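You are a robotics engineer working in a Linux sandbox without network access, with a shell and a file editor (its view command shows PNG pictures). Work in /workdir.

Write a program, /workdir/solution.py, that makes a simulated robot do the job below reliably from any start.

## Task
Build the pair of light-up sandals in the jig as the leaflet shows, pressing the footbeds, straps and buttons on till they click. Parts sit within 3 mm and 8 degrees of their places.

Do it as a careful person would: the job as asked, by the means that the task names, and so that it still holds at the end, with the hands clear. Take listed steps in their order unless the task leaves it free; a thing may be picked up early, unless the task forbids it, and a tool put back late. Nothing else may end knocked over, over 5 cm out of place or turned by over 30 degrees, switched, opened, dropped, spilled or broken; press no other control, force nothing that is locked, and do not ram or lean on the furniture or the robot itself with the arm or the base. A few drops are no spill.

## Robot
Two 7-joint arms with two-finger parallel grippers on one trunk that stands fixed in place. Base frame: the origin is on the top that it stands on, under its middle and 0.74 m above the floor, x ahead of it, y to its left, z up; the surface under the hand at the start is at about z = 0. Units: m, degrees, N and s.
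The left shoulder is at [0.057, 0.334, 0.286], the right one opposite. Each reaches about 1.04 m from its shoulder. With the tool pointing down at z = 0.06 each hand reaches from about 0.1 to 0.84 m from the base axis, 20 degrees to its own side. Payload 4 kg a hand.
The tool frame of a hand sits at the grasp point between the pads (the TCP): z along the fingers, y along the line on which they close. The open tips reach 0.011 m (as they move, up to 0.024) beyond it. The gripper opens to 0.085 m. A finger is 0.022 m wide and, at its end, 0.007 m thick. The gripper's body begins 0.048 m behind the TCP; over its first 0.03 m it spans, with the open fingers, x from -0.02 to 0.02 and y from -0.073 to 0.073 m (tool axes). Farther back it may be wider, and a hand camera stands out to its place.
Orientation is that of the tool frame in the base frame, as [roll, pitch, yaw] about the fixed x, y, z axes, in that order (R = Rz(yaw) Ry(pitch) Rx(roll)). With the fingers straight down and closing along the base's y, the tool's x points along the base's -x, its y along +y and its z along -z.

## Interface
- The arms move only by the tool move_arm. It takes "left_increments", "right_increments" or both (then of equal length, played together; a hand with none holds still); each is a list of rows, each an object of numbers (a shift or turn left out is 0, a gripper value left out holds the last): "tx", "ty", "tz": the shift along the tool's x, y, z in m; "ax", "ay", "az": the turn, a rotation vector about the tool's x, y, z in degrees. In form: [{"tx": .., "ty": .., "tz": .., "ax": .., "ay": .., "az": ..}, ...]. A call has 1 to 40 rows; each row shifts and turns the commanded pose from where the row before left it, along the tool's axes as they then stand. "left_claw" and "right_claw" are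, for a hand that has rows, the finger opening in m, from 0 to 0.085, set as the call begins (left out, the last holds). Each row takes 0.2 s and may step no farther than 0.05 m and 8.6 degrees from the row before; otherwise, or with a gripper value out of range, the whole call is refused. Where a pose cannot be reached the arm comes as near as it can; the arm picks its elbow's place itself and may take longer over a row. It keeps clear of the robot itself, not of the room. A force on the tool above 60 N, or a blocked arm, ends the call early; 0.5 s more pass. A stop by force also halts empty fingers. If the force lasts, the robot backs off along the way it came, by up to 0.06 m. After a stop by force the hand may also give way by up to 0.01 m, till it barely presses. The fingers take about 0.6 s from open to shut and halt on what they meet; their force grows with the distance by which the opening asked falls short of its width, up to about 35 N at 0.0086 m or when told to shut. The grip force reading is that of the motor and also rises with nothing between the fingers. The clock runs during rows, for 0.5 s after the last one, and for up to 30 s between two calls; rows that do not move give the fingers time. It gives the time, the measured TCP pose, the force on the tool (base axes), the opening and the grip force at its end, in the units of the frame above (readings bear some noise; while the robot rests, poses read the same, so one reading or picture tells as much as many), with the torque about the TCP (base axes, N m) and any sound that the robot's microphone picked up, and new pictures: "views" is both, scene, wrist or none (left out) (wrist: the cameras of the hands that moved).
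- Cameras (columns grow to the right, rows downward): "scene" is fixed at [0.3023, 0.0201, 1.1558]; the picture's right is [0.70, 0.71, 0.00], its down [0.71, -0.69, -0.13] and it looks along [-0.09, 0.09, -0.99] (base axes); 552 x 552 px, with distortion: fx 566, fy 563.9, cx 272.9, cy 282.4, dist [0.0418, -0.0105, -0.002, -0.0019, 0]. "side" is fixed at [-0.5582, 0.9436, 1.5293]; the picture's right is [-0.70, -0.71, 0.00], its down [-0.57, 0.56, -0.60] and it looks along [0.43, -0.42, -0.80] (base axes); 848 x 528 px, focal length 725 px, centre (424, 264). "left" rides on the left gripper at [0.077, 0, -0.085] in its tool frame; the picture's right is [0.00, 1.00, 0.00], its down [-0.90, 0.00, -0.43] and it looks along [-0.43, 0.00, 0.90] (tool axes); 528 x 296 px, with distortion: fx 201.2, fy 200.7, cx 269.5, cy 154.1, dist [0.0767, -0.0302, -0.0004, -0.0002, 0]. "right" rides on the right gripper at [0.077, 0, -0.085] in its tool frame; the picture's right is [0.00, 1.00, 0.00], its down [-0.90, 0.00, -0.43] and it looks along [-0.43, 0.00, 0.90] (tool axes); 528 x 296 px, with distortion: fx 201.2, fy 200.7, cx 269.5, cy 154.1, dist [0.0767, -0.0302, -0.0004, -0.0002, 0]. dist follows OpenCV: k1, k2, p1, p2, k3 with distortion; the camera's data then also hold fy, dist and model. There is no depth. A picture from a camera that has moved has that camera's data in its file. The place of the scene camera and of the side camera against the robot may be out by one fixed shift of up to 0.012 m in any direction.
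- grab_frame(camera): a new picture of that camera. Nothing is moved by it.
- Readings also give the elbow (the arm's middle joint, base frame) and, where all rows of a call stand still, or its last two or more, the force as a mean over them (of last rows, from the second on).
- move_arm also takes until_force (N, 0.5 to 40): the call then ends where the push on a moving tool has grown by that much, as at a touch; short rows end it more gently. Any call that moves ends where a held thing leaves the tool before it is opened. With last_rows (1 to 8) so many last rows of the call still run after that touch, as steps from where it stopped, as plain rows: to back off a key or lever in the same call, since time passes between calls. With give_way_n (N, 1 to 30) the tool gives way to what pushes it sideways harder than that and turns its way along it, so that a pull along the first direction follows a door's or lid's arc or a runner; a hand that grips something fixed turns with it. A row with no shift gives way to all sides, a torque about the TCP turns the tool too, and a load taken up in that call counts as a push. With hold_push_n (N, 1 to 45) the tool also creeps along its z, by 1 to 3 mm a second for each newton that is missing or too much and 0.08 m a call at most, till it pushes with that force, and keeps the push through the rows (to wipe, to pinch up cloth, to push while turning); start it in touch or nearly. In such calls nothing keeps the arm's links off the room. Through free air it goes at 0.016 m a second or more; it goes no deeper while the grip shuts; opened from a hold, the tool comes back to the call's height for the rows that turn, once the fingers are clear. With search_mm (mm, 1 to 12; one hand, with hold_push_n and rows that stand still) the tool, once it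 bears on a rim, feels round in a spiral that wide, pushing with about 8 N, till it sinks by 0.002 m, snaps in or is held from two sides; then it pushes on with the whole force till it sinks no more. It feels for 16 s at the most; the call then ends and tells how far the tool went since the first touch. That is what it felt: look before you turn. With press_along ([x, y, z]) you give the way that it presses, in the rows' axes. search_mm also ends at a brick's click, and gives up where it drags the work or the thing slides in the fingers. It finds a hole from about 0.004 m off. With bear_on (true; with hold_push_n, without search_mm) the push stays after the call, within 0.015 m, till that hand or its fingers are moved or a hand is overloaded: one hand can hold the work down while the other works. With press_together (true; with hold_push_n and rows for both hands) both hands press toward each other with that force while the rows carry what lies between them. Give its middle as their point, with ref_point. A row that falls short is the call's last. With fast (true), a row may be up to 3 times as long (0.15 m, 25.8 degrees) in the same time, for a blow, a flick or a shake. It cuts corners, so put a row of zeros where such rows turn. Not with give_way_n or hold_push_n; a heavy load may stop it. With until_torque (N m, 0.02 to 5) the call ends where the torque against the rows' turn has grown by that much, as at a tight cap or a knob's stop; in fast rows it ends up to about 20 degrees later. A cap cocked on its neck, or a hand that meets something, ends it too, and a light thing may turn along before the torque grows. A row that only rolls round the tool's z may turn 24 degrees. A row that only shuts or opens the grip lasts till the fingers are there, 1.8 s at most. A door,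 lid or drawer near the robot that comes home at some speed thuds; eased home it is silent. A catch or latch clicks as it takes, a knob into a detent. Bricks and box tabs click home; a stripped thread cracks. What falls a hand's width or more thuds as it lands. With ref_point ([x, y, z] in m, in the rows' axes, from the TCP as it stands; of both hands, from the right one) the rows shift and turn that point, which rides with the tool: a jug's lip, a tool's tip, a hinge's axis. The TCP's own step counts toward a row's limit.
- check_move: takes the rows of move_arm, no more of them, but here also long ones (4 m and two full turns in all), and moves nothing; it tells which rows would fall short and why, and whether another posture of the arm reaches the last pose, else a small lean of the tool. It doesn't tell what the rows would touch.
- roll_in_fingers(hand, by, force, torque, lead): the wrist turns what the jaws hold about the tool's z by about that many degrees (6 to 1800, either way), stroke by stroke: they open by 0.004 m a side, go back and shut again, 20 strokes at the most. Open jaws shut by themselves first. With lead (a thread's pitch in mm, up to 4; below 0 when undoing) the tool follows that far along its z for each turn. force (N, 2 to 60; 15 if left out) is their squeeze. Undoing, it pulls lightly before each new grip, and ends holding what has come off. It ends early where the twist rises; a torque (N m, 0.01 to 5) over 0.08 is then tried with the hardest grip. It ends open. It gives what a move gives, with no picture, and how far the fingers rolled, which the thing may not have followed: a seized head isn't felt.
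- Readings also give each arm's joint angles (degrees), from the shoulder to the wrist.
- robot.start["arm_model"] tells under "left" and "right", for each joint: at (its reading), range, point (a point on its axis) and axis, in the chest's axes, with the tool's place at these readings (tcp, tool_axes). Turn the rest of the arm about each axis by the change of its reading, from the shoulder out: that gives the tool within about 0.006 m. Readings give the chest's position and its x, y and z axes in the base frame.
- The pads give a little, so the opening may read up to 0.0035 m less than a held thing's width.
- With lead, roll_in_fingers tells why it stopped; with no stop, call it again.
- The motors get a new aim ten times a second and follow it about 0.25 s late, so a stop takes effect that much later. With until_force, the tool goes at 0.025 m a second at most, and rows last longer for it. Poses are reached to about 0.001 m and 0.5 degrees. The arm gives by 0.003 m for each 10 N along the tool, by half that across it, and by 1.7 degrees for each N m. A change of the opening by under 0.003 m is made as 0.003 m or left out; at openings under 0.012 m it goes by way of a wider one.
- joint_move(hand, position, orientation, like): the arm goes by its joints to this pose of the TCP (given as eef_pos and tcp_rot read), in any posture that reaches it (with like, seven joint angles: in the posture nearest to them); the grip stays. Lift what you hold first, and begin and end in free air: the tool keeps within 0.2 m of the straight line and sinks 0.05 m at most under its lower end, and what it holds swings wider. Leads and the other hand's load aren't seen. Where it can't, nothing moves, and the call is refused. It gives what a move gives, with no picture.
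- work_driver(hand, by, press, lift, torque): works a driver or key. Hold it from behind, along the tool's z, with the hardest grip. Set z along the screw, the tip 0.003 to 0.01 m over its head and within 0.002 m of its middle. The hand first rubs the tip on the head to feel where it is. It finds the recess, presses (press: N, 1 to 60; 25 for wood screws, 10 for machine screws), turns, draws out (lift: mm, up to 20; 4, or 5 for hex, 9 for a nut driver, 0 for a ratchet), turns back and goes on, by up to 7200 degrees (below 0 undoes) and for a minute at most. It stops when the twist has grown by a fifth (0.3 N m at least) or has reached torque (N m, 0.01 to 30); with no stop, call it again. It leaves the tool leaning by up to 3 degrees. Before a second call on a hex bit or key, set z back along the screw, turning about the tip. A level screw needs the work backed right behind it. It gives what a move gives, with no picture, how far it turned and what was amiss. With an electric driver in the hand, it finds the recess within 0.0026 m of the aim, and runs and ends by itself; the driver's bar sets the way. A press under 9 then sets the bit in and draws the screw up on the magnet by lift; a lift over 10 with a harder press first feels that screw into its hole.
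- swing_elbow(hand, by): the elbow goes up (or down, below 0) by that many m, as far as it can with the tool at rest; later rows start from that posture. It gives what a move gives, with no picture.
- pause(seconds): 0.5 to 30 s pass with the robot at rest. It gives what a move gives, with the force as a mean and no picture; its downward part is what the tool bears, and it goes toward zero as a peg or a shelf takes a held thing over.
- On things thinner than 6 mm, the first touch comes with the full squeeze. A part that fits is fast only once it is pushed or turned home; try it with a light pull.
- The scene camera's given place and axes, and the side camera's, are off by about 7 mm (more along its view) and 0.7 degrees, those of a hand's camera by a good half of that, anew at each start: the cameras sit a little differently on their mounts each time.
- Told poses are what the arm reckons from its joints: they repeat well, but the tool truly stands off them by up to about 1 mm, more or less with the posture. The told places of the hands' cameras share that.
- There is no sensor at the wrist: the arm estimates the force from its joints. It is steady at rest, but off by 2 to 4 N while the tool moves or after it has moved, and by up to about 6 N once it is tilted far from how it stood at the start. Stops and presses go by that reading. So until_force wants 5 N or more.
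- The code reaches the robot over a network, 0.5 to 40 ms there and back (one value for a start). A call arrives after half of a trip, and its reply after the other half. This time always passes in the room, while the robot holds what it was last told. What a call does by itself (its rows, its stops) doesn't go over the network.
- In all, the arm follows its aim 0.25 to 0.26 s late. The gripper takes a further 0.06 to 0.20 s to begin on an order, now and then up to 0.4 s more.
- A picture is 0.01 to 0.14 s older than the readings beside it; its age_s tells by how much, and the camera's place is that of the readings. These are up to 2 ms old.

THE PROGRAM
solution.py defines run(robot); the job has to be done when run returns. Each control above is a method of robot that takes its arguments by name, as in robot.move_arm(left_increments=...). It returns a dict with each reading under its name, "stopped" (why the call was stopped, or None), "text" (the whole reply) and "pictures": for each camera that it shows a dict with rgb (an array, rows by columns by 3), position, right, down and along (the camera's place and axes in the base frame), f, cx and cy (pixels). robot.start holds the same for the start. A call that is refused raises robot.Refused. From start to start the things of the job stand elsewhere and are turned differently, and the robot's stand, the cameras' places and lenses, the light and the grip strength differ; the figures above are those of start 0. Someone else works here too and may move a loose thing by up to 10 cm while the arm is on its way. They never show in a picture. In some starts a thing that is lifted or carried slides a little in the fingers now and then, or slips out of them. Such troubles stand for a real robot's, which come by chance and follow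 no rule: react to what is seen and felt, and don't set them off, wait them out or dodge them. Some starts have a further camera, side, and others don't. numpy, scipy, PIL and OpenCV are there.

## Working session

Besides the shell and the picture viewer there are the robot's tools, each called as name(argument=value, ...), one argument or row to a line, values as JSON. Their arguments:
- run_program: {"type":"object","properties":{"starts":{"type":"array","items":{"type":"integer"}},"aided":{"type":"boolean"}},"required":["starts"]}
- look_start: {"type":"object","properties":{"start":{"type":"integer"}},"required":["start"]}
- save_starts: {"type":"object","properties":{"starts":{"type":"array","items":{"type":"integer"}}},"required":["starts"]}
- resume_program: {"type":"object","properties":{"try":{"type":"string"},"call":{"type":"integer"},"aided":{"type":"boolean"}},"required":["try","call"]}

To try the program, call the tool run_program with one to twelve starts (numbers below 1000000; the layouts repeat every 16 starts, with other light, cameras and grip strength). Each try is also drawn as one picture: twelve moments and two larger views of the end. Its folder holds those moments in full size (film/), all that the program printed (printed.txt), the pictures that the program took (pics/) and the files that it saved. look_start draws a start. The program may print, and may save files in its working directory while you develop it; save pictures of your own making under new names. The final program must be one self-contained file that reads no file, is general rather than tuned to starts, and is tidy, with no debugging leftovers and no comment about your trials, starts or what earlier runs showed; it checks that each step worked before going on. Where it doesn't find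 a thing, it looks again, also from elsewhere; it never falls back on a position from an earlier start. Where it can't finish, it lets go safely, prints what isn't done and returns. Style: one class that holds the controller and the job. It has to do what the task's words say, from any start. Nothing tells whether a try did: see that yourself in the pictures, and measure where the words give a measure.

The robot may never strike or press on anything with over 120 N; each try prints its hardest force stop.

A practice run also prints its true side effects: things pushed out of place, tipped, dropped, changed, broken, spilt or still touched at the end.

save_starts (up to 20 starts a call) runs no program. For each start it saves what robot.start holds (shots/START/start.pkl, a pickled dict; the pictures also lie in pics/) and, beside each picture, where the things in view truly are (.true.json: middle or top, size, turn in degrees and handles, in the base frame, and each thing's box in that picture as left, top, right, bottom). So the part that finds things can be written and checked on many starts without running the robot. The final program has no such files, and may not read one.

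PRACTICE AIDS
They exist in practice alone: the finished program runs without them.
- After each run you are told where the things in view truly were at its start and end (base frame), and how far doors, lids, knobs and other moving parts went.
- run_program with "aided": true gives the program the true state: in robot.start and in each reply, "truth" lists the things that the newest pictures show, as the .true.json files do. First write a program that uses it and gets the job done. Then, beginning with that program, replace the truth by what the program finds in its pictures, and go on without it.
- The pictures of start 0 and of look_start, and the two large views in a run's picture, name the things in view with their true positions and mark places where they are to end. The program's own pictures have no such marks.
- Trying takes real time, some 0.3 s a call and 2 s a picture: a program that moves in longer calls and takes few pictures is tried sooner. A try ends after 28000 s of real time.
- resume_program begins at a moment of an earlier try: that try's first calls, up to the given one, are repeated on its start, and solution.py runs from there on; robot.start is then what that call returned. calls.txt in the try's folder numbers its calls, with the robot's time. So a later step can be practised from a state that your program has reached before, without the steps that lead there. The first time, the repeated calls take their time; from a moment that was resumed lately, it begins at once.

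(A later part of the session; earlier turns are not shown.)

```bash
cd /workdir && ls -la && cat build.py && cat src/1_head.py src/2_class.py
```

```text
total 216
drwxr-xr-x  9 agent agent  4096 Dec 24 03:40 .
drwxr-xr-x 22 root  root   4096 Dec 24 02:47 ..
drwxr-xr-x  2 agent agent  4096 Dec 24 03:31 __pycache__
-rw-r--r--  1 agent agent   134 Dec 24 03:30 build.py
-rw-r--r--  1 agent agent  2625 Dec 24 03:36 dev.py
-rw-r--r--  1 agent agent  8882 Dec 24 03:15 fitshape.py
-rw-r--r--  1 agent agent  2265 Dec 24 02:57 kin.py
-rw-r--r--  1 agent agent  2098 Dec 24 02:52 lib.py
-rw-r--r--  1 agent agent 52917 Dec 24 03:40 main.py
-rw-r--r--  1 agent agent  6302 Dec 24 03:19 models.py
-rw-r--r--  1 agent agent 14046 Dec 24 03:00 motion.py
drwxr-xr-x  2 agent agent  4096 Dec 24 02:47 pics
drwxr-xr-x 16 agent agent  4096 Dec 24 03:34 runs
-rw-r--r--  1 agent agent  1310 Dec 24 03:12 s1.py
-rw-r--r--  1 agent agent   662 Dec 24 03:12 s2.py
-rw-r--r--  1 agent agent  3816 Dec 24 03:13 s3.py
-rw-r--r--  1 agent agent  1093 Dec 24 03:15 s4.py
-rw-r--r--  1 agent agent  1125 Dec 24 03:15 s5.py
-rw-r--r--  1 agent agent  1049 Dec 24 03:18 s6.py
-rw-r--r--  1 agent agent  1411 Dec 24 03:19 s7.py
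drwxr-xr-x 18 agent agent  4096 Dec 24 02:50 shots
-rw-r--r--  1 agent agent   800 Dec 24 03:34 solution.py
drwxr-xr-x  2 agent agent  4096 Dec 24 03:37 src
drwxr-xr-x  3 agent agent  4096 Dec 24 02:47 start0
-rw-r--r--  1 agent agent   480 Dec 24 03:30 t1.py
-rw-r--r--  1 agent agent   538 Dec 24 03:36 t2.py
-rw-r--r--  1 agent agent  1546 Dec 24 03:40 t3.py
-rw-r--r--  1 agent agent   576 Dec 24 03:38 t4.py
-rw-r--r--  1 agent agent  1642 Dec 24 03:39 t5.py
drwxr-xr-x  2 agent agent  4096 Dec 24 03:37 tmp
-rw-r--r--  1 agent agent  2185 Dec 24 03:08 tools.py
-rw-r--r--  1 agent agent 13791 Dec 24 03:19 vision.py
import glob
open('/workdir/main.py','w').write(''.join(open(f).read() for f in sorted(glob.glob('/workdir/src/*.py'))).rstrip()+'\n')
"""Builds the pair of light-up sandals in the jig, in the order of the leaflet.

Poses are 4x4 matrices in metres; the parts' models are written in millimetres. The jig's and the
parts' frames have x to the wearer's right, y toward the toes and z up from their underside.
"""
import math

import cv2
import numpy as np
from scipy.interpolate import CubicSpline
from scipy.spatial.transform import Rotation

SIDES = ("left", "right")
X, Y, Z = np.eye(3)
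OPEN = 0.085
STIFFNESS = 2500.0  # N/m along the tool
TRAVEL_FLOOR = 0.105  # above everything on the bench and in the jig
CAMERA = np.array([[0.0, -0.9028, -0.43, 0.0768], [1.0, 0.0, 0.0, 0.0], [0.0, -0.43, 0.9028, -0.0845], [0, 0, 0, 1]])

# Hue and half its range in degrees, least saturation.
PAINTS = {"red": (2, 9, 0.5), "orange": (17, 14, 0.55), "yellow": (46, 11, 0.5), "green": (124, 22, 0.35),
          "teal": (181, 16, 0.45), "blue": (232, 26, 0.3), "pink": (339, 14, 0.3)}
LABELS = ["none", "dark", "light", "hidden", *PAINTS]
HIDDEN = LABELS.index("hidden")
TINTS = np.float32([0 * Z, Z, 0 * Z, 0 * Z] + [(math.cos(math.radians(hue)), math.sin(math.radians(hue)), 0)
                                               for hue, _, _ in PAINTS.values()])
# The range of hues and the least saturation by which parts are first noticed.
FAMILIES = {"brown": (23, 40, 0.33), "warm": (205, 27, 0.27), "yellow": (38, 70, 0.35), "green": (95, 155, 0.2),
            "teal": (165, 200, 0.35), "dark": (0, 0, 0)}

SOLE = np.array([
    (3.0, -87.7), (15.2, -83.9), (25.2, -75.1), (30.5, -63.1), (31.3, -50.3), (31.0, -38.1), (30.6, -26.1),
    (31.8, -12.6), (32.3, 0.2), (33.9, 12.1), (38.3, 25.8), (38.9, 39.0), (39.0, 51.2), (35.9, 63.3), (28.2, 73.7),
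    (18.0, 81.0), (6.3, 85.6), (-6.0, 87.6), (-18.5, 87.4), (-29.9, 81.8), (-36.7, 70.2), (-39.1, 56.7), (-39.2, 44.2),
    (-39.0, 30.7), (-36.9, 20.0), (-32.9, 7.3), (-32.4, -8.0), (-29.8, -20.1), (-27.7, -30.7), (-30.8, -41.9),
    (-31.4, -54.1), (-29.7, -66.9), (-21.7, -79.1), (-9.8, -86.3), (3.0, -87.7)])
NEST_X = {"left": -53.36, "right": 53.36}
NEST_FLOOR, JIG_TOP, JIG_HALF = 10.6, 15.0, (113.0, 108.0)
SOLE_TOP, BED_FLOOR = 17.9, 14.0


# ---------------------------------------------------------------- geometry

def turn(axis, degrees):
    return Rotation.from_rotvec(np.multiply.outer(np.radians(degrees), axis)).as_matrix()


def frame(place=(0, 0, 0), rot=None, yaw=0.0):
    pose = np.eye(4)
    pose[:3, :3], pose[:3, 3] = turn(Z, yaw) if rot is None else rot, place
    return pose


def nudge(delta):
    return frame(delta[:3], Rotation.from_rotvec(delta[3:]).as_matrix())


def twist(pose):
    return np.r_[pose[:3, 3], Rotation.from_matrix(pose[:3, :3]).as_rotvec()]


def inv(pose):
    return np.linalg.inv(pose)


def raised(pose, by):
    return frame(by * Z) @ pose


def carry(pose, points):
    return points @ pose[:3, :3].T + pose[:3, 3]


def heading(pose):
    return math.degrees(math.atan2(pose[1, 0], pose[0, 0]))


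def down(yaw, lean=0.0):
    """Tool pointing down with its camera looking along yaw; leaning forward lifts the camera."""
    return turn(Z, yaw) @ np.diag([-1.0, 1.0, -1.0]) @ turn(Y, lean)


def wrap(degrees, period=360.0):
    return (degrees + period / 2) % period - period / 2


def length(v):
    return np.linalg.norm(v, axis=-1)


def unit(v):
    return v / np.maximum(length(v), 1e-12)[..., None]


def segment_distance(points, a, b):
    t = np.clip(((points - a) * np.subtract(b, a)).sum(-1) / (np.subtract(b, a) ** 2).sum(-1), 0, 1)
    return length(points - a - t[..., None] * np.subtract(b, a))


def best_of(results):
    return max(results, key=lambda result: result[0])


def middle_of(image):
    moments = cv2.moments(image)
    return np.array([moments["m10"], moments["m01"]]) / moments["m00"]


def tip_reach(opening):
    """How far the finger tips stand beyond the TCP at this opening."""
    return math.sqrt(0.0575 ** 2 - (opening / 2 - 0.0055) ** 2) - 0.0333


# ---------------------------------------------------------------- models

def circle(radius, count=24):
    angle = np.arange(count) * 2 * np.pi / count
    return np.c_[np.cos(angle), np.sin(angle)] * np.reshape(radius, (-1, 1))


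def oblong(width, depth, corner=0.0):
    """Counter-clockwise outline of a rectangle with round corners."""
    angle = np.radians(np.add.outer([0, 90, 180, 270], [0, 30, 60, 90] if corner else [45]).ravel())
    signs = np.repeat([[1, 1], [-1, 1], [-1, -1], [1, -1]], len(angle) // 4, axis=0)
    return signs * (np.array([width, depth]) / 2 - corner) + corner * np.c_[np.cos(angle), np.sin(angle)]


def grown(outline, by):
    sides = unit(np.roll(outline, -1, 0) - outline)
    along = unit(sides + np.roll(sides, 1, 0))
    return outline + by * np.c_[along[:, 1], -along[:, 0]] / (along * sides).sum(1, keepdims=True)


def level(outline, z):
    return np.c_[outline, np.full(len(outline), z)]


def skin(rings, labels):
    """Faces between successive counter-clockwise rings; labels is broadcast over (ring, corner)."""
    rings = np.array(rings)
    turned = np.roll(rings, -1, axis=1)
    quads = np.stack([rings[:-1], turned[:-1], turned[1:], rings[1:]], 2)
    codes = np.vectorize(LABELS.index)(np.broadcast_to(labels, quads.shape[:2]))
    return quads.reshape(-1, 4, 3), codes.ravel()


def prism(outline, low, high, label, bevel=0.0, spine=None):
    """Upright prism; its ends are fanned out from the spine, by default from the middle."""
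    spine = np.tile(outline.mean(0), (len(outline), 1)) if spine is None else spine
    rings = [level(spine, low), level(outline, low), level(outline, high - bevel)]
    rings += [level(grown(outline, -bevel), high)] if bevel else []
    return skin(rings + [level(spine, high)], label)


def shape(solids, rims=()):
    """A model: solids with labelled faces, and rims that have the darker side on their left."""
    quads, labels = (np.concatenate(column) for column in zip(*solids))
    keys = [tuple(corner) for corner in np.round(quads.reshape(-1, 3) * 1000).astype(int)]
    ends = [keys[i - i % 4 + (i + 1) % 4] for i in range(len(keys))]
    owner = {pair: i // 4 for i, pair in enumerate(zip(keys, ends))}
    twins = np.array([owner.get(pair, i // 4) for i, pair in enumerate(zip(ends, keys))]).reshape(-1, 4)
    lines = np.concatenate([np.stack([rim, np.roll(rim, -1, 0)], 1) for rim in rims] + [np.zeros((0, 2, 3))])
    edges = np.concatenate([np.stack([quads, np.roll(quads, -1, 1)], 2).reshape(-1, 2, 3), lines])
    dots = (edges[:, :1] + np.linspace(0, 1, 12)[:, None] * np.diff(edges, axis=1)).reshape(-1, 3)
    dots = dots[np.unique(np.round(dots / 2.5), axis=0, return_index=True)[1]]
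    return dict(quads=quads / 1000, labels=labels, twins=twins, rims=lines / 1000, dots=dots / 1000)


def sole_outline(side, by=0.0):
    points = CubicSpline(np.arange(len(SOLE)), SOLE, bc_type="periodic")(np.arange(0, len(SOLE) - 1, 0.5))
    points = grown(points, by)
    return points if side == "right" else points[::-1] * [-1, 1]


def sole_spine(outline):
    return np.c_[np.zeros(len(outline)), outline[:, 1].clip(-55, 50)]


def jig_shape():
    solids = []
    for side, x in NEST_X.items():
        rim = sole_outline(side, 0.64)
        rings = [level(grown(rim, 8), JIG_TOP), level(rim, JIG_TOP), level(rim, NEST_FLOOR),
                 level(sole_spine(rim), NEST_FLOOR)]
        solids.append(skin(np.array(rings) + [x, 0, 0], [["dark"], ["dark"], ["light"]]))
    plate = np.stack(np.meshgrid(np.linspace(-1, 1, 60), np.linspace(-1, 1, 60)), -1).reshape(-1, 2)
    plate = level(plate[abs(plate).max(1) > 0.9] * JIG_HALF, JIG_TOP)
    lugs = [level(circle(11) + [x, -95], 10) for x in (-124, 124)]
    return dict(shape(solids), dots=np.vstack([plate, *lugs]) / 1000,
                plate=shape([prism(oblong(*np.multiply(JIG_HALF, 2), 6), 0, JIG_TOP, "dark")]))


def outsole_shape(side, filled=0):
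    """The outsole's rims; the first `filled` of the light's, shank's and cushion's pockets are left out."""
    pockets = [oblong(21.4, 28.4, 3) + [0, -56.6], oblong(13.3, 39.4, 3) + [0, -11.1], circle(17.77, 32) + [0, 41.5]]
    slots = [oblong(13.6, 4.6) + [0, -83.2]]
    for x, y, span in ((34.14, 39.4, 17.6), (27.1, -3.0, 17.6), (26.7, -53.6, 13.6)):
        slots += [oblong(4.6, span) + [sign * x, y] for sign in (-1, 1)]
    rims = [level(pocket, BED_FLOOR) for pocket in pockets[filled:]] + [level(slot, SOLE_TOP) for slot in slots]
    outline = sole_outline(side)
    return shape([prism(outline, 0, BED_FLOOR - 0.5, "hidden", spine=sole_spine(outline))],
                 rims + [level(outline[::-1], SOLE_TOP)])


def footbed_shape(side):
    outline = sole_outline(side, -9.45)
    return shape([prism(outline, 0, 9.65, "teal", 0.8, sole_spine(outline))])


def bow(half_span, foot, knee, crown, power):
    """Points and outward normals of an arch on two straight legs, from its right foot to its left."""
    angle = np.linspace(0, np.pi, 19)
    x, rise = np.sign(np.cos(angle)) * abs(np.cos(angle)) ** power, abs(np.sin(angle)) ** power
    points = np.vstack([[half_span, foot], np.c_[half_span * x, knee + (crown - knee) * rise], [-half_span, foot]])
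    along = unit(np.gradient(points, axis=0))
    along[:2], along[-2:] = (0, 1), (0, -1)
    return points, np.c_[along[:, 1], -along[:, 0]]


def band(path, outward, wide, widths, bead, body, trim):
    """A strap along a path, with a piping of radius `bead` on both edges."""
    angle = np.radians([-40, 0, 45, 90, 135, 180, 220])
    rings = []
    for point, out, width in zip(path, outward, widths):
        half = np.c_[bead * np.cos(angle), width / 2 - bead + bead * np.sin(angle)]
        half[[0, -1], 0] = 1.62, -1.62
        section = np.vstack([half, -half])
        rings.append(point + section[:, :1] * out + section[:, 1:] * wide)
    return skin([np.tile(path[0], (14, 1)), *rings, np.tile(path[-1], (14, 1))], ([trim] * 6 + [body]) * 2)


def arch_shape(half_span, crown, boss, stud, body, trim):
    points, outward = bow(half_span, 10.2, 17.2, crown, 0.85)
    widths = 19.2 + 4.7 * (points[:, 1] - 10.2) / (crown - 10.2)
    return shape([band(np.insert(points, 1, 0, 1), np.insert(outward, 1, 0, 1), Y, widths, 1.9, body, trim),
                  prism(circle(7.5, 16), crown, boss, body), prism(circle(3.05, 16), boss, stud, "light", 1.0),
                  *(prism(oblong(3.2, 15.9) + [x, 0], 0, 10.2, body) for x in (-half_span, half_span))])


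def heel_shape():
    points, outward = bow(26.72, -18.8, -10.1, 17.0, 1.0)
    legs = [oblong(3.2, 12.1) + [x, 12.75] for x in (-26.72, 26.72)] + [oblong(12.1, 3.2) + [0, -17]]
    return shape([band(level(-points, 37.6), level(outward, 0), Z, np.full(len(points), 20.2), 1.1, "orange", "blue"),
                  *(prism(leg, 0, 29.5, "orange") for leg in legs)])


def flower_shape():
    angle = np.radians(wrap(np.arange(48) * 7.5, 60))
    petals = circle(6.35 * np.cos(angle) + np.sqrt(4.66 ** 2 - (6.35 * np.sin(angle)) ** 2), 48)
    return shape([prism(petals, 5.3, 9.5, "yellow"), prism(circle(7.5), 0, 5.3, "yellow"),
                  prism(circle(3.5), 9.5, 10, "light")])


def finger_shape(opening):
    """The two pads in the tool's frame, with the links behind them."""
    half, tip = 500 * opening + 0.35, 1000 * tip_reach(opening) - 0.9
    solids = []
    for sign in (-1, 1):
        inner, outer = sorted([sign * half, sign * (half + 7.7)])
        quads, labels = prism(oblong(21.9, 37, 4.7) + [0, tip - 18.5], inner, outer, "dark")
        solids += [(quads[..., [0, 2, 1]] * [1, -1, 1], labels),
                   prism(oblong(28, 40) + [0, sign * (half + 20)], -70, tip - 33, "hidden"),
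                   prism(oblong(18, 14) + [0, sign * (half + 12)], -40, tip - 14, "hidden")]
    return shape(solids)


def part_kinds():
    """What the program knows of each kind of part, by name.

    seat: its (y, z) on the outsole. entry: how far above its seat it first meets the sandal. period: the turn after
    which it looks the same. grips: (x, y, z) of the finger tips, width, and whether they close along its x."""
    def kind(model, family, seat, entry, period, grips, click=False):
        return dict(model=model, family=family, seat=np.array([0, *seat]) / 1000, entry=entry / 1000, period=period,
                    grips=[(np.array(grip[:3]) / 1000, grip[3] / 1000, grip[4]) for grip in grips], click=click)

    def slab(outline, height, paint, bevel, *more):
        return shape([prism(outline, 0, height, paint, bevel), *more])

    kinds = {
        "light module": kind(slab(oblong(20, 27, 3.1), 8.55, "green", 0.7, prism(circle(6.3), 8.55, 8.7, "light")),
                             "green", (-56.6, 5), 9, 180, [(0, 0, 4, 20, True), (0, 0, 4, 27, False)]),
        "arch shank": kind(slab(oblong(12, 38, 2.7), 8.6, "dark", 1.4), "dark", (-11.1, 5), 9, 180,
                           [(0, 0, 4, 12, True), (0, 0, 4, 38, False)]),
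        "ball cushion": kind(slab(circle(17, 32), 8.6, "pink", 1.3), "warm", (41.5, 5), 9, 30,
                             [(0, 0, 4, 34, True)]),
        "toe strap": kind(arch_shape(34.15, 41.9, 44.3, 48.6, "orange", "blue"), "warm", (39.4, 7.9), 10, 180,
                          [(0, 0, 31, 23.8, False), (0, 0, 12, 71.5, True)], True),
        "instep strap": kind(arch_shape(27.15, 52.8, 55.4, 59.5, "blue", "orange"), "warm", (-3, 7.9), 10, 180,
                             [(0, 0, 42, 23.8, False), (0, 0, 14, 57.5, True)], True),
        "heel strap": kind(heel_shape(), "warm", (-66.3, 7.9), 10, 360, [(0, 10, 28, 56.7, True)], True),
        "round button": kind(slab(circle(7.8), 10.4, "red", 0.6), "warm", (-3, 63.3), 4.1, 30,
                             [(0, 0, 3, 15.6, True)], True),
        "flower button": kind(flower_shape(), "yellow", (39.4, 52.2), 4.3, 60, [(0, 0, 3, 20.3, False)], True)}
    for side in SIDES:
        kinds[side + " outsole"] = kind(outsole_shape(side), "brown", (0, 0), JIG_TOP - NEST_FLOOR, 360,
                                        [(0, -3, 8, 65.5, True), (19.5, -11, 9, 25.5, True), (-19.5, -11, 9, 25.5, True)])
        kinds[side + " footbed"] = kind(footbed_shape(side), "teal", (0, BED_FLOOR), SOLE_TOP - BED_FLOOR, 360,
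                                        [(0, -5, 4.8, 46, True), (0, 40, 4.8, 59, True)], True)
    return {name: dict(kind, name=name) for name, kind in kinds.items()}


class Cobbler:
    def __init__(self, robot):
        self.robot = robot
        self.reading = robot.start
        self.random = np.random.default_rng(0)
        self.held = None
        self.active = None
        self.arms = {hand: self.read_arm(hand) for hand in SIDES}
        self.aim = {hand: self.tool(hand) for hand in SIDES}
        self.resting = {hand: self.balls(hand, self.joints(hand)[None], OPEN) for hand in SIDES}
        self.mount = {hand: inv(self.aim[hand]) @ self.told_camera(robot.start["pictures"][hand]) for hand in SIDES}
        self.kinds = part_kinds()
        self.jig_model = jig_shape()
        self.jig = None
        self.loose = []
```

```bash
cd /workdir && cat src/3_motion.py src/4_vision.py
```

```text
    # ------------------------------------------------------------ kinematics

    def read_arm(self, hand):
        model = self.robot.start["arm_model"][hand]
        chest = np.array(self.robot.start["chest position"])
        arm = dict(at=np.radians(model["at"]), range=np.radians(model["range"]), point=model["point"] + chest,
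                   axis=unit(np.array(model["axis"])), tool=frame(model["tcp"] + chest, self.tool(hand)[:3, :3]))
        joints, axes, tool = (v[0] for v in self.chain(arm, np.zeros((1, 7))))
        return dict(arm, upright=tool[:3, :3], sign=np.sign([axes[i, 2 - i % 2] for i in range(7)]),
                    shoulder=np.array([*joints[0, :2], joints[1, 2]]),
                    links=np.diff([*joints[[1, 3, 5], 2], tool[2, 3]]))

    @staticmethod
    def chain(arm, q):
        """Places and axes of the joints, and the tool's pose, for many postures."""
        moved, points, axes = np.tile(np.eye(4), (len(q), 1, 1)), [], []
        for i, (point, axis) in enumerate(zip(arm["point"], arm["axis"])):
            points.append(moved[:, :3, :3] @ point + moved[:, :3, 3])
            axes.append(moved[:, :3, :3] @ axis)
            moved[:, :3, :3] = moved[:, :3, :3] @ turn(axis, np.degrees(q[:, i] - arm["at"][i]))
            moved[:, :3, 3] = points[-1] - moved[:, :3, :3] @ point
        return np.stack(points, 1), np.stack(axes, 1), moved @ arm["tool"]

    def postures(self, hand, tools, swivel, branch):
        """Joint angles for many tool poses, each with its elbow swivel and shoulder branch, and which exist."""
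        def zyz(m, sign):
            return (np.arctan2(sign * m[:, 1, 2], sign * m[:, 0, 2]), sign * np.arccos(np.clip(m[:, 2, 2], -1, 1)),
                    np.arctan2(sign * m[:, 2, 1], -sign * m[:, 2, 0]))

        arm = self.arms[hand]
        upper, fore, wrist = arm["links"]
        span = tools[:, :3, 3] - wrist * tools[:, :3, 2] - arm["shoulder"]
        for _ in range(3):
            out, far = unit(span), np.clip(length(span), 0.15, upper + fore - 0.004)[:, None]
            ahead = (upper ** 2 - fore ** 2 + far ** 2) / (2 * far)
            above = unit(Z - out[:, 2:] * out)
            side = np.cos(swivel)[:, None] * above + np.sin(swivel)[:, None] * np.cross(out, above)
            first = (ahead * out + np.sqrt(upper ** 2 - ahead ** 2) * side) / upper
            second = (far * out - upper * first) / fore
            hinge = unit(np.cross(first, second))
            frames = [np.stack([np.cross(hinge, link), hinge, link], 2) for link in (first, second)]
            hand_turn = frames[1].transpose(0, 2, 1) @ tools[:, :3, :3] @ arm["upright"].T
            q = arm["sign"] * np.stack([*zyz(frames[0], branch), np.arccos(np.clip((first * second).sum(1), -1, 1)),
                                        *zyz(hand_turn, 1)], 1)
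            miss = (tools - self.chain(arm, q)[2])[:, :3, 3]
            span = span + miss
        return q, length(miss) < 0.003

    # ------------------------------------------------------------ clearance

    def balls(self, hand, q, opening):
        """The arm as balls: 6 on the upper arm, 5 on the forearm, then the hand with its camera and load."""
        joints, _, tools = self.chain(self.arms[hand], q)
        share = np.linspace(0, 1, 6)[:, None]
        upper = joints[:, 1:2] * (1 - share) + joints[:, 3:4] * share
        fore = joints[:, 3:4] * (1 - share[1:]) + joints[:, 5:6] * share[1:]
        half, tip = opening / 2, tip_reach(opening)
        body = [(0, 0, -0.25, 0.042), (0, 0, -0.2, 0.044), (0, 0, -0.15, 0.044), (0, 0, -0.1, 0.04),
                (0.082, 0, -0.096, 0.022), (0.055, 0, -0.115, 0.02), (-0.04, 0, -0.125, 0.028)]
        for side in (-1, 1):
            body += [(0.05, side * 0.022, -0.165, 0.028), (0, side * 0.05, -0.062, 0.024),
                     (0, side * (half + 0.012), tip - 0.045, 0.017), (0, side * (half + 0.002), tip - 0.011, 0.011)]
        if self.held and self.held["hand"] == hand:
            dots = self.held["kind"]["model"]["dots"]
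            body += [(*dot, 0.002) for dot in carry(self.held["grip"], dots[::len(dots) // 16 + 1])]
        body = np.array(body)
        hand_balls = body[:, :3] @ tools[:, :3, :3].transpose(0, 2, 1) + tools[:, None, :3, 3]
        radii = np.r_[0.06, 0.05, 0.047, 0.047, 0.05, 0.062, 0.046, 0.044, 0.04, 0.04, 0.052, body[:, 3]]
        return np.concatenate([upper, fore, hand_balls], 1), radii

    def room_gap(self, points, columns=SIDES):
        """Distance from the walls, the leaflet, the boxes behind it, the camera pole and the arms' columns."""
        across, ahead, z = np.moveaxis(carry(inv(self.jig), points), -1, 0)
        leaflet = np.maximum.reduce([0.9 * (0.2 - ahead) + 0.44 * z, abs(across) - 0.25, z - 0.3])
        gaps = [0.615 - across, 0.48 - ahead, leaflet, np.maximum(0.31 - ahead, z - 0.13),
                segment_distance(points, -0.05 * Z, 0.04 * Z) - 0.05,
                segment_distance(points, (-0.06, 0, 0.09), (0.05, 0, 0.09)) - 0.033,
                segment_distance(points, (0.016, 0, 0.1), (-0.2, 0, 0.9)) - 0.022]
        shoulders = [self.arms[hand]["shoulder"] for hand in columns]
        return np.minimum.reduce(gaps + [segment_distance(points, top * [1, 1, 0], top) - 0.048 for top in shoulders])

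    def clearance(self, hand, q, opening, floor):
        """Least distance of each posture from the room, a level floor, itself and the other arm at rest."""
        centres, radii = self.balls(hand, q, opening)
        other = self.other(hand)
        gaps = np.c_[self.room_gap(centres[:, :9], [other]), self.room_gap(centres[:, 9:])]
        others, other_radii = self.resting[other]
        gaps = np.minimum.reduce([gaps, centres[..., 2] - floor,
                                  (length(centres[:, :, None] - others[0]) - other_radii).min(2)])
        own = length(centres[:, 10:, None] - centres[:, None, :3]) - radii[:3]
        gaps[:, 10:] = np.minimum(gaps[:, 10:], own.min(2))
        return (gaps - radii)[:, 1:].min(1)

    def rank(self, hand, paths, opening, floor=-0.05):
        """For each path of tool poses: its cost, infinite if the arm can't follow it, and the posture to begin in."""
        paths = np.array(paths)
        swivels = np.radians([0, -12, 12, -26, 26, -42, 42, -60, 60])
        index, swivel, branch = (v.ravel() for v in np.meshgrid(np.arange(len(paths)), swivels, [1, -1]))
        cost, first, limits = 1.5 * swivel ** 2, None, self.arms[hand]["range"]
        costs, starts = np.full(len(paths), np.inf), np.zeros((len(paths), 7))
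        for step in range(paths.shape[1]):
            q, keep = self.postures(hand, paths[index, step], swivel, branch)
            first = q if first is None else first
            slack = np.degrees(np.minimum(q - limits[:, 0], limits[:, 1] - q))
            keep &= (slack.min(1) > 2) & (slack[:, ::2].min(1) > 8) & (abs(q - first).max(1) < 1.2)
            gap = np.zeros(len(q))
            if keep.any():
                gap[keep] = self.clearance(hand, q[keep], opening, floor)
            keep &= gap > 0.006
            if not keep.any():
                return costs, starts
            cost = cost + 0.5 * (np.exp(-gap.clip(0) / 0.015) + np.exp(-slack.min(1).clip(0) / 5)
                                 + np.exp(-abs(q[:, 5]) / 0.15))
            index, swivel, branch, first, cost = (v[keep] for v in (index, swivel, branch, first, cost))
        cost = cost + 0.05 * abs(first - self.joints(hand)).sum(1)
        order = np.argsort(-cost)
        costs[index[order]], starts[index[order]] = cost[order], first[order]
        return costs, starts

    def route(self, hand, goal):
        """Postures that lead to the goal by straight joint moves through free air, or None."""
        start, opening = self.joints(hand), self.opening(hand)
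        ends = self.clearance(hand, np.array([start, goal]), opening, TRAVEL_FLOOR - 0.02)

        def free(a, b):
            q = np.linspace(a, b, int(abs(b - a).max() / 0.05) + 3)
            need = np.full(len(q), 0.02)
            for end, gap in zip((start, goal), ends):
                need = np.minimum(need, gap - 0.004 + 0.02 * abs(q - end)[:, :6].max(1))
            return (self.clearance(hand, q, opening, TRAVEL_FLOOR - 0.02) >= need).all()

        if free(start, goal):
            return [goal]
        limits = self.arms[hand]["range"]
        spread = np.array([0.5, 0.35, 0.4, 0.35, 0.3, 0.3, 0.6])
        heads, tails = [], []
        for attempt in range(600):
            via = start + self.random.uniform() * (goal - start)
            via = np.clip(via + self.random.normal(0, spread) * min(0.15 + attempt / 100, 1.5),
                          limits[:, 0] + 0.1, limits[:, 1] - 0.1)
            if (self.chain(self.arms[hand], via[None])[2][0, 2, 2] > -0.6
                    or self.clearance(hand, via[None], opening, TRAVEL_FLOOR)[0] < 0.02):
                continue
            head, tail = free(start, via), free(via, goal)
            if head and tail:
                return [via, goal]
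            if attempt > 60 and (head or tail):
                for far in (tails if head else heads)[-6:]:
                    if free(via, far):
                        return [via, far, goal] if head else [far, via, goal]
                (heads if head else tails).append(via)
        return None

    # ------------------------------------------------------------ moving

    @staticmethod
    def other(hand):
        return SIDES[1 - SIDES.index(hand)]

    def tool(self, hand):
        rot = Rotation.from_euler("xyz", self.reading[hand + "_tcp_rot"], degrees=True).as_matrix()
        return frame(self.reading[hand + "_eef_pos"], rot)

    def joints(self, hand):
        return np.radians(self.reading[hand + "_joint angles"])

    def opening(self, hand):
        return min(max(self.reading[hand + "_gripper_width"], 0.0), OPEN)

    def note(self, *words):
        print(f"[{self.reading['time']:.0f} s]", *words)

    def travel(self, hand, tool, posture):
        """Go through free air to a tool pose in the given posture; tells whether the arm got there."""
        if self.active not in (None, hand):
            self.park(self.active)
        self.active = hand
        way = self.route(hand, posture)
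        if way is None:
            return False
        legs = []
        for start, end in zip([self.joints(hand)] + way, way):
            legs += list(np.linspace(start, end, int(abs(end - start)[:6].max() / 1.3) + 2)[1:])
        for q, pose in zip(legs, [*self.chain(self.arms[hand], np.array(legs))[2][:-1], tool]):
            try:
                self.reading = self.robot.joint_move(
                    hand=hand, position=pose[:3, 3].tolist(), like=np.degrees(q).tolist(),
                    orientation=Rotation.from_matrix(pose[:3, :3]).as_euler("xyz", degrees=True).tolist())
            except self.robot.Refused as refusal:
                self.note("move refused:", refusal)
                return False
            self.aim[hand] = self.tool(hand) if self.reading["stopped"] else pose
            if self.reading["stopped"]:
                self.note("move stopped:", self.reading["stopped"])
                return False
        return True

    def reach(self, hands, paths, extra=0.0, floor=-0.05):
        """Travel to the start of the cheapest path that one of the hands can follow; gives hand and path or None."""
        options = []
        for hand in hands:
            costs, starts = self.rank(hand, paths, self.opening(hand), floor)
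            costs = costs + extra + 0.4 * (hand != self.active)
            options += [(costs[i], hand, i, starts[i]) for i in np.flatnonzero(np.isfinite(costs))]
        for _, hand, index, posture in sorted(options, key=lambda option: option[0])[:5]:
            if self.travel(hand, paths[index][0], posture):
                return hand, index
        return None

    def park(self, hand):
        """Hold the hand high in front of its own column, out of the other arm's way."""
        outward = 1 if hand == "left" else 0
        base = self.arms[hand]["shoulder"] * [1, 1, 0]
        spots = [[frame(base + turn(Z, bearing) @ [0.27, 0, height], down(bearing))]
                 for height in (0.6, 0.45) for bearing in (25 * outward, 0, -20, 20)]
        self.reach([hand], spots, extra=np.arange(len(spots)))
        self.resting[hand] = self.balls(hand, self.joints(hand)[None], OPEN)
        self.active = None

    def play(self, hand, poses, claw=None, **how):
        """Take the commanded pose through these poses, one row each; gives the reason if the call was stopped."""
        rows = []
        for last, pose in zip([self.aim[hand], *poses], poses):
            step = twist(inv(last) @ pose)
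            rows.append(dict(zip(("tx", "ty", "tz", "ax", "ay", "az"), [*step[:3], *np.degrees(step[3:])])))
        how[hand + "_increments"] = [{key: float(value) for key, value in row.items()} for row in rows]
        if claw is not None:
            how[hand + "_claw"] = float(np.clip(claw, 0, OPEN))
        self.reading = self.robot.move_arm(**how)
        self.aim[hand] = self.tool(hand) if self.reading["stopped"] else poses[-1]
        return self.reading["stopped"]

    def move(self, hand, goal=None, step=0.02, rest=0, **how):
        """Take the commanded pose to the goal along a straight line, then stand still for `rest` rows."""
        start = self.aim[hand]
        way = np.zeros(6) if goal is None else twist(inv(start) @ goal)
        count = min(math.ceil(max(length(way[:3]) / step, length(way[3:]) / 0.1, 1)), 40 - rest)
        poses = [start @ nudge(way * (k + 1) / count) for k in range(count)]
        return self.play(hand, poses + poses[-1:] * rest, **how)

    # ------------------------------------------------------------ pictures

    @staticmethod
    def told_camera(picture):
        axes = np.array([picture[key] for key in ("right", "down", "along")], float).T
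        return frame(picture["position"], Rotation.from_matrix(axes).as_matrix())

    def as_view(self, name, picture):
        rgb = picture["rgb"].astype(np.float32)
        flat = rgb[:int(len(rgb) * 0.6):3, ::3].reshape(-1, 3)
        grey = flat[(np.ptp(flat, axis=1) < 0.25 * flat.max(1)) & (flat.min(1) > 50) & (flat.max(1) < 235)]
        cast = np.median(grey / grey.mean(1, keepdims=True), axis=0) if len(grey) > 500 else np.ones(3)
        view = dict(name=name, rgb=(rgb / cast).astype(np.float32), hiders=[], camera=self.told_camera(picture),
                    focal=np.array([picture["f"], picture.get("fy", picture["f"])]),
                    centre=np.array([picture["cx"], picture["cy"]]), dist=np.array(picture.get("dist", [0.0] * 5)))
        if name in SIDES:
            tool = self.tool(name)
            view.update(tool=tool, camera=tool @ self.mount[name], hiders=[(finger_shape(self.opening(name)), tool)])
        return view

    def look(self, camera):
        return self.as_view(camera, self.robot.grab_frame(camera=camera)["pictures"][camera])

    @staticmethod
    def pixels(view, points):
        """Picture coordinates of points given in the camera's frame."""
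        x, y = np.moveaxis(points[..., :2] / np.maximum(points[..., 2:], 1e-3), -1, 0)
        k1, k2, p1, p2, _ = view["dist"]
        r2 = np.minimum(x * x + y * y, 2.5)
        gain = 1 + k1 * r2 + k2 * r2 ** 2
        u = x * gain + 2 * p1 * x * y + p2 * (r2 + 2 * x * x)
        v = y * gain + p1 * (r2 + 2 * y * y) + 2 * p2 * x * y
        return np.stack([u, v], -1) * view["focal"] + view["centre"]

    def project(self, view, points):
        return self.pixels(view, carry(inv(view["camera"]), points))

    def on_level(self, view, spot, z):
        """The point at height z that this spot of the picture shows."""
        ray = np.array([0.0, 0.0, 1.0])
        for _ in range(8):
            ray[:2] += (spot - self.pixels(view, ray)) / view["focal"]
        ray, eye = view["camera"][:3, :3] @ ray, view["camera"][:3, 3]
        return eye + ray * (z - eye[2]) / min(ray[2], -0.05)

    @staticmethod
    def likeness(rgb, paint):
        """From 0 to 1: how well each colour fits the paint."""
        hue, span, least = PAINTS[paint]
        hsv = cv2.cvtColor(rgb.reshape(-1, 1, 3), cv2.COLOR_RGB2HSV).reshape(rgb.shape)
        saturation = hsv[..., 1] * hsv[..., 2] / (hsv[..., 2] + 15)
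        return (np.clip(0.5 + (span - abs(wrap(hsv[..., 0] - hue))) / 6, 0, 1)
                * np.clip(0.5 + (saturation - least) / 0.25, 0, 1))

    @staticmethod
    def facing(quads):
        normal = np.cross(quads[:, 2] - quads[:, 0], quads[:, 3] - quads[:, 1])
        return (normal * quads.mean(1)).sum(1) < -1e-14

    def draw(self, view, things, window=None, zoom=1):
        """Label picture of (model, pose) pairs; window is (left, top, width, height)."""
        left, top, width, height = window or (0, 0, *view["rgb"].shape[1::-1])
        canvas = np.zeros((height * zoom, width * zoom), np.uint8)
        quads = np.concatenate([carry(inv(view["camera"]) @ pose, model["quads"]) for model, pose in things])
        labels = np.concatenate([model["labels"] for model, _ in things])
        shown = np.flatnonzero(self.facing(quads) & (quads[..., 2].min(1) > 0.005))
        corners = (self.pixels(view, quads).clip(-3000, 3000) - [left - 0.5, top - 0.5]) * zoom - 0.5
        corners = np.round(corners * 16).astype(np.int32)
        for i in shown[np.argsort(-length(quads[shown].mean(1)))]:
            cv2.fillConvexPoly(canvas, corners[i], int(labels[i]), shift=4)
        return canvas

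    # ------------------------------------------------------------ fitting models to edges

    @staticmethod
    def first_hit(quads, labels, rays):
        """Label and depth of the nearest face along each ray; all in the camera's frame, rays at unit depth."""
        corners = np.concatenate([quads[:, [0, 1, 2]], quads[:, [0, 2, 3]]])
        solid = abs(np.linalg.det(corners)) > 1e-13
        if not solid.any():
            return np.zeros(len(rays), int), np.full(len(rays), np.inf)
        inverse = inv(corners[solid]).astype(np.float32)
        a, b, c = (rays.astype(np.float32) @ inverse[:, :, k].T for k in range(3))
        nearness = (a + b + c) * ((a >= 0) & (b >= 0) & (c >= 0))
        nearest, most = nearness.argmax(1), nearness.max(1)
        return np.where(most > 0, np.tile(labels, 2)[solid][nearest], 0), 1 / np.maximum(most, 1e-6)

    def outline(self, view, model, pose, others):
        """Points on the edges that the model shows, their directions, and the labels on their two sides.

        The poses of the model and of the others, which may hide it, are in the camera's frame."""
        quads, labels = carry(pose, model["quads"]), model["labels"]
        front = self.facing(quads)
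        drawn = (front & (labels != HIDDEN))[:, None] & (~front[model["twins"]]
                                                         | (labels[model["twins"]] < labels[:, None]))
        lines = np.stack([model["quads"], np.roll(model["quads"], -1, 1)], 2)[drawn]
        lines, solid_count = np.concatenate([lines, model["rims"]]), len(lines)
        ends = carry(pose, lines)
        spans = length(np.diff(self.pixels(view, ends), axis=1)[:, 0]) * (ends[..., 2].min(1) > 0.02)
        marks = np.r_[0, np.cumsum(np.minimum(spans, 400))]
        stations = np.arange(0.7, marks[-1], max(1.5, marks[-1] / 450))
        which = np.searchsorted(marks, stations) - 1
        share = ((stations - marks[which]) / np.diff(marks)[which])[:, None]
        points = lines[which, 0] * (1 - share) + lines[which, 1] * share
        along = unit(lines[which, 1] - lines[which, 0])
        seen, ahead = carry(pose, points), carry(pose, points + 1e-4 * along)
        rays = seen / seen[:, 2:]
        across = np.cross(unit(ahead / ahead[:, 2:] - rays), Z) / view["focal"][0]
        quads, labels = [quads[front]], [labels[front]]
        for other, other_pose in others:
            faces = carry(other_pose, other["quads"])
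            quads.append(faces[self.facing(faces)])
            labels.append(np.full(len(quads[-1]), HIDDEN))
        probes = np.concatenate([rays + k * across for k in (0.03, -0.03, 1.6, -1.6)])
        hit, depth = (v.reshape(4, -1) for v in self.first_hit(np.concatenate(quads), np.concatenate(labels), probes))
        is_rim, covered = which >= solid_count, depth < seen[:, 2] - 0.0007
        keep = ~covered[:2].any(0) & ~(covered & (hit == HIDDEN)).any(0)
        hit[hit == HIDDEN] = 0
        keep &= np.where(is_rim, ~covered.any(0), (hit[0] != hit[1]) & (hit[0] == hit[2]) & (hit[1] == hit[3]))
        at = self.pixels(view, seen)
        keep &= ((at > 3) & (at < np.array(view["rgb"].shape[1::-1]) - 4)).all(1)
        sides = np.where(is_rim, [[LABELS.index("dark")], [0]], hit[:2]).T
        return points[keep], along[keep], sides[keep]

    def match(self, view, model, pose, others, radius):
        """Find the model's edges in the picture, at most radius pixels from where this pose puts them."""
        points, along, sides = self.outline(view, model, pose, others)
        at = self.pixels(view, carry(pose, points))
        tangent = unit(self.pixels(view, carry(pose, points + 1e-4 * along)) - at)
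        normal = np.c_[-tangent[:, 1], tangent[:, 0]]
        if not len(points):
            return points, at, normal, 0
        steps = np.arange(-radius - 2, radius + 2.1, 0.5)
        spots = (at[:, None] + steps[:, None] * normal[:, None]).astype(np.float32)
        profile = sum(cv2.remap(view["rgb"], spots + np.float32(k * tangent[:, None]), None, cv2.INTER_CUBIC,
                                borderMode=cv2.BORDER_REPLICATE) for k in (-0.7, 0, 0.7)).clip(0) / 3
        grey = profile.mean(2)
        shade, tint = np.log(grey + 12), profile - grey[..., None]
        sharpness, chroma = abs(grey[:, 2:] - grey[:, :-2]), length(tint[:, 2:] - tint[:, :-2])
        strength = np.zeros_like(grey[:, 4:-4])
        for code in set(sides.ravel()) - {0}:
            for side, sign in ((0, 1), (1, -1)):
                rows = sides[:, side] == code
                if LABELS[code] not in PAINTS:
                    rows &= sides.max(1) < HIDDEN
                    rise = shade[rows, 5:-3] - shade[rows, 3:-5]
                    strength[rows] = rise * sign * (5 if LABELS[code] == "dark" else -5)
                elif rows.any():
                    fit = self.likeness(profile[rows], LABELS[code])
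                    step = np.clip(sign * (fit[:, 1:-7] - fit[:, 7:-1]), 0, 1)
                    strength[rows] = np.maximum(strength[rows], step * chroma[rows, 3:-3] / 25)
                    sharpness[rows] = chroma[rows]
        peaks = np.where(sharpness[:, 3:-3] >= np.maximum(sharpness[:, 2:-4], sharpness[:, 4:-2]), strength, 0)
        best = (np.sqrt(peaks.clip(0)) * np.exp(-0.5 * (steps[4:-4] / radius) ** 2)).argmax(1)
        rows = np.arange(len(best))
        before, peak, after = (sharpness[rows, best + k] for k in (2, 3, 4))
        offset = steps[best + 4] + 0.25 * (after - before) / np.maximum(2 * peak - before - after, 1e-6)
        found = peaks[rows, best] > 0.25
        return points[found], (at + offset[:, None] * normal)[found], normal[found], len(points)

    def adjust(self, scene, sigma, radii):
        """Parameters at which the scene's edges meet those in the pictures, and the share of its edges that do.

        scene(parameters) lists (view, camera, model, pose, others); sigma is how far each parameter may stray."""
        delta = np.zeros(len(sigma))
        for radius in radii:
            matches = [self.match(view, model, inv(camera) @ pose, [(m, inv(camera) @ p) for m, p in others], radius)
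                       for view, camera, model, pose, others in scene(delta)]
            count = sum(len(points) for points, *_ in matches)
            if count < 6:
                return delta, 0.0

            def misses(d):
                return np.concatenate([
                    ((self.pixels(view, carry(inv(camera) @ pose, points)) - at) * normal).sum(1)
                    for (view, camera, _, pose, _), (points, at, normal, _) in zip(scene(d), matches)])

            now, change = misses(delta), np.zeros(len(sigma))
            slopes = np.stack([(misses(delta + 1e-5 * axis) - now) / 1e-5 for axis in np.eye(len(sigma))], 1)
            for scale in (0.6, 0.4, 0.25, 0.18, 0.18, 0.18):
                weight = 500 * len(matches) / max(count, 40) / (1 + ((now + slopes @ change) / (scale * radius)) ** 2)
                change = -np.linalg.solve((slopes.T * weight) @ slopes + np.diag(sigma ** -2),
                                          (slopes.T * weight) @ now + delta / sigma ** 2)
            delta = delta + change
        return delta, (abs(misses(delta)) < 0.7).sum() / sum(expected for *_, expected in matches)

    def fit(self, view, model, pose, spread, radii=(5, 3, 2), pivot=None, others=()):
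        """Pose at which the model meets the picture, and how well it does.

        spread is how far it may shift (mm) and turn (degrees), along and about the axes of the pivot."""
        pivot = frame(pose[:3, 3]) if pivot is None else pivot
        rest, others = inv(pivot) @ pose, [*others, *view["hiders"]]
        sigma = np.r_[np.array(spread[:3]) / 1000, np.radians(spread[3:])] + 1e-7
        delta, quality = self.adjust(lambda d: [(view, view["camera"], model, pivot @ nudge(d) @ rest, others)],
                                     sigma, radii)
        return pivot @ nudge(delta) @ rest, quality
```

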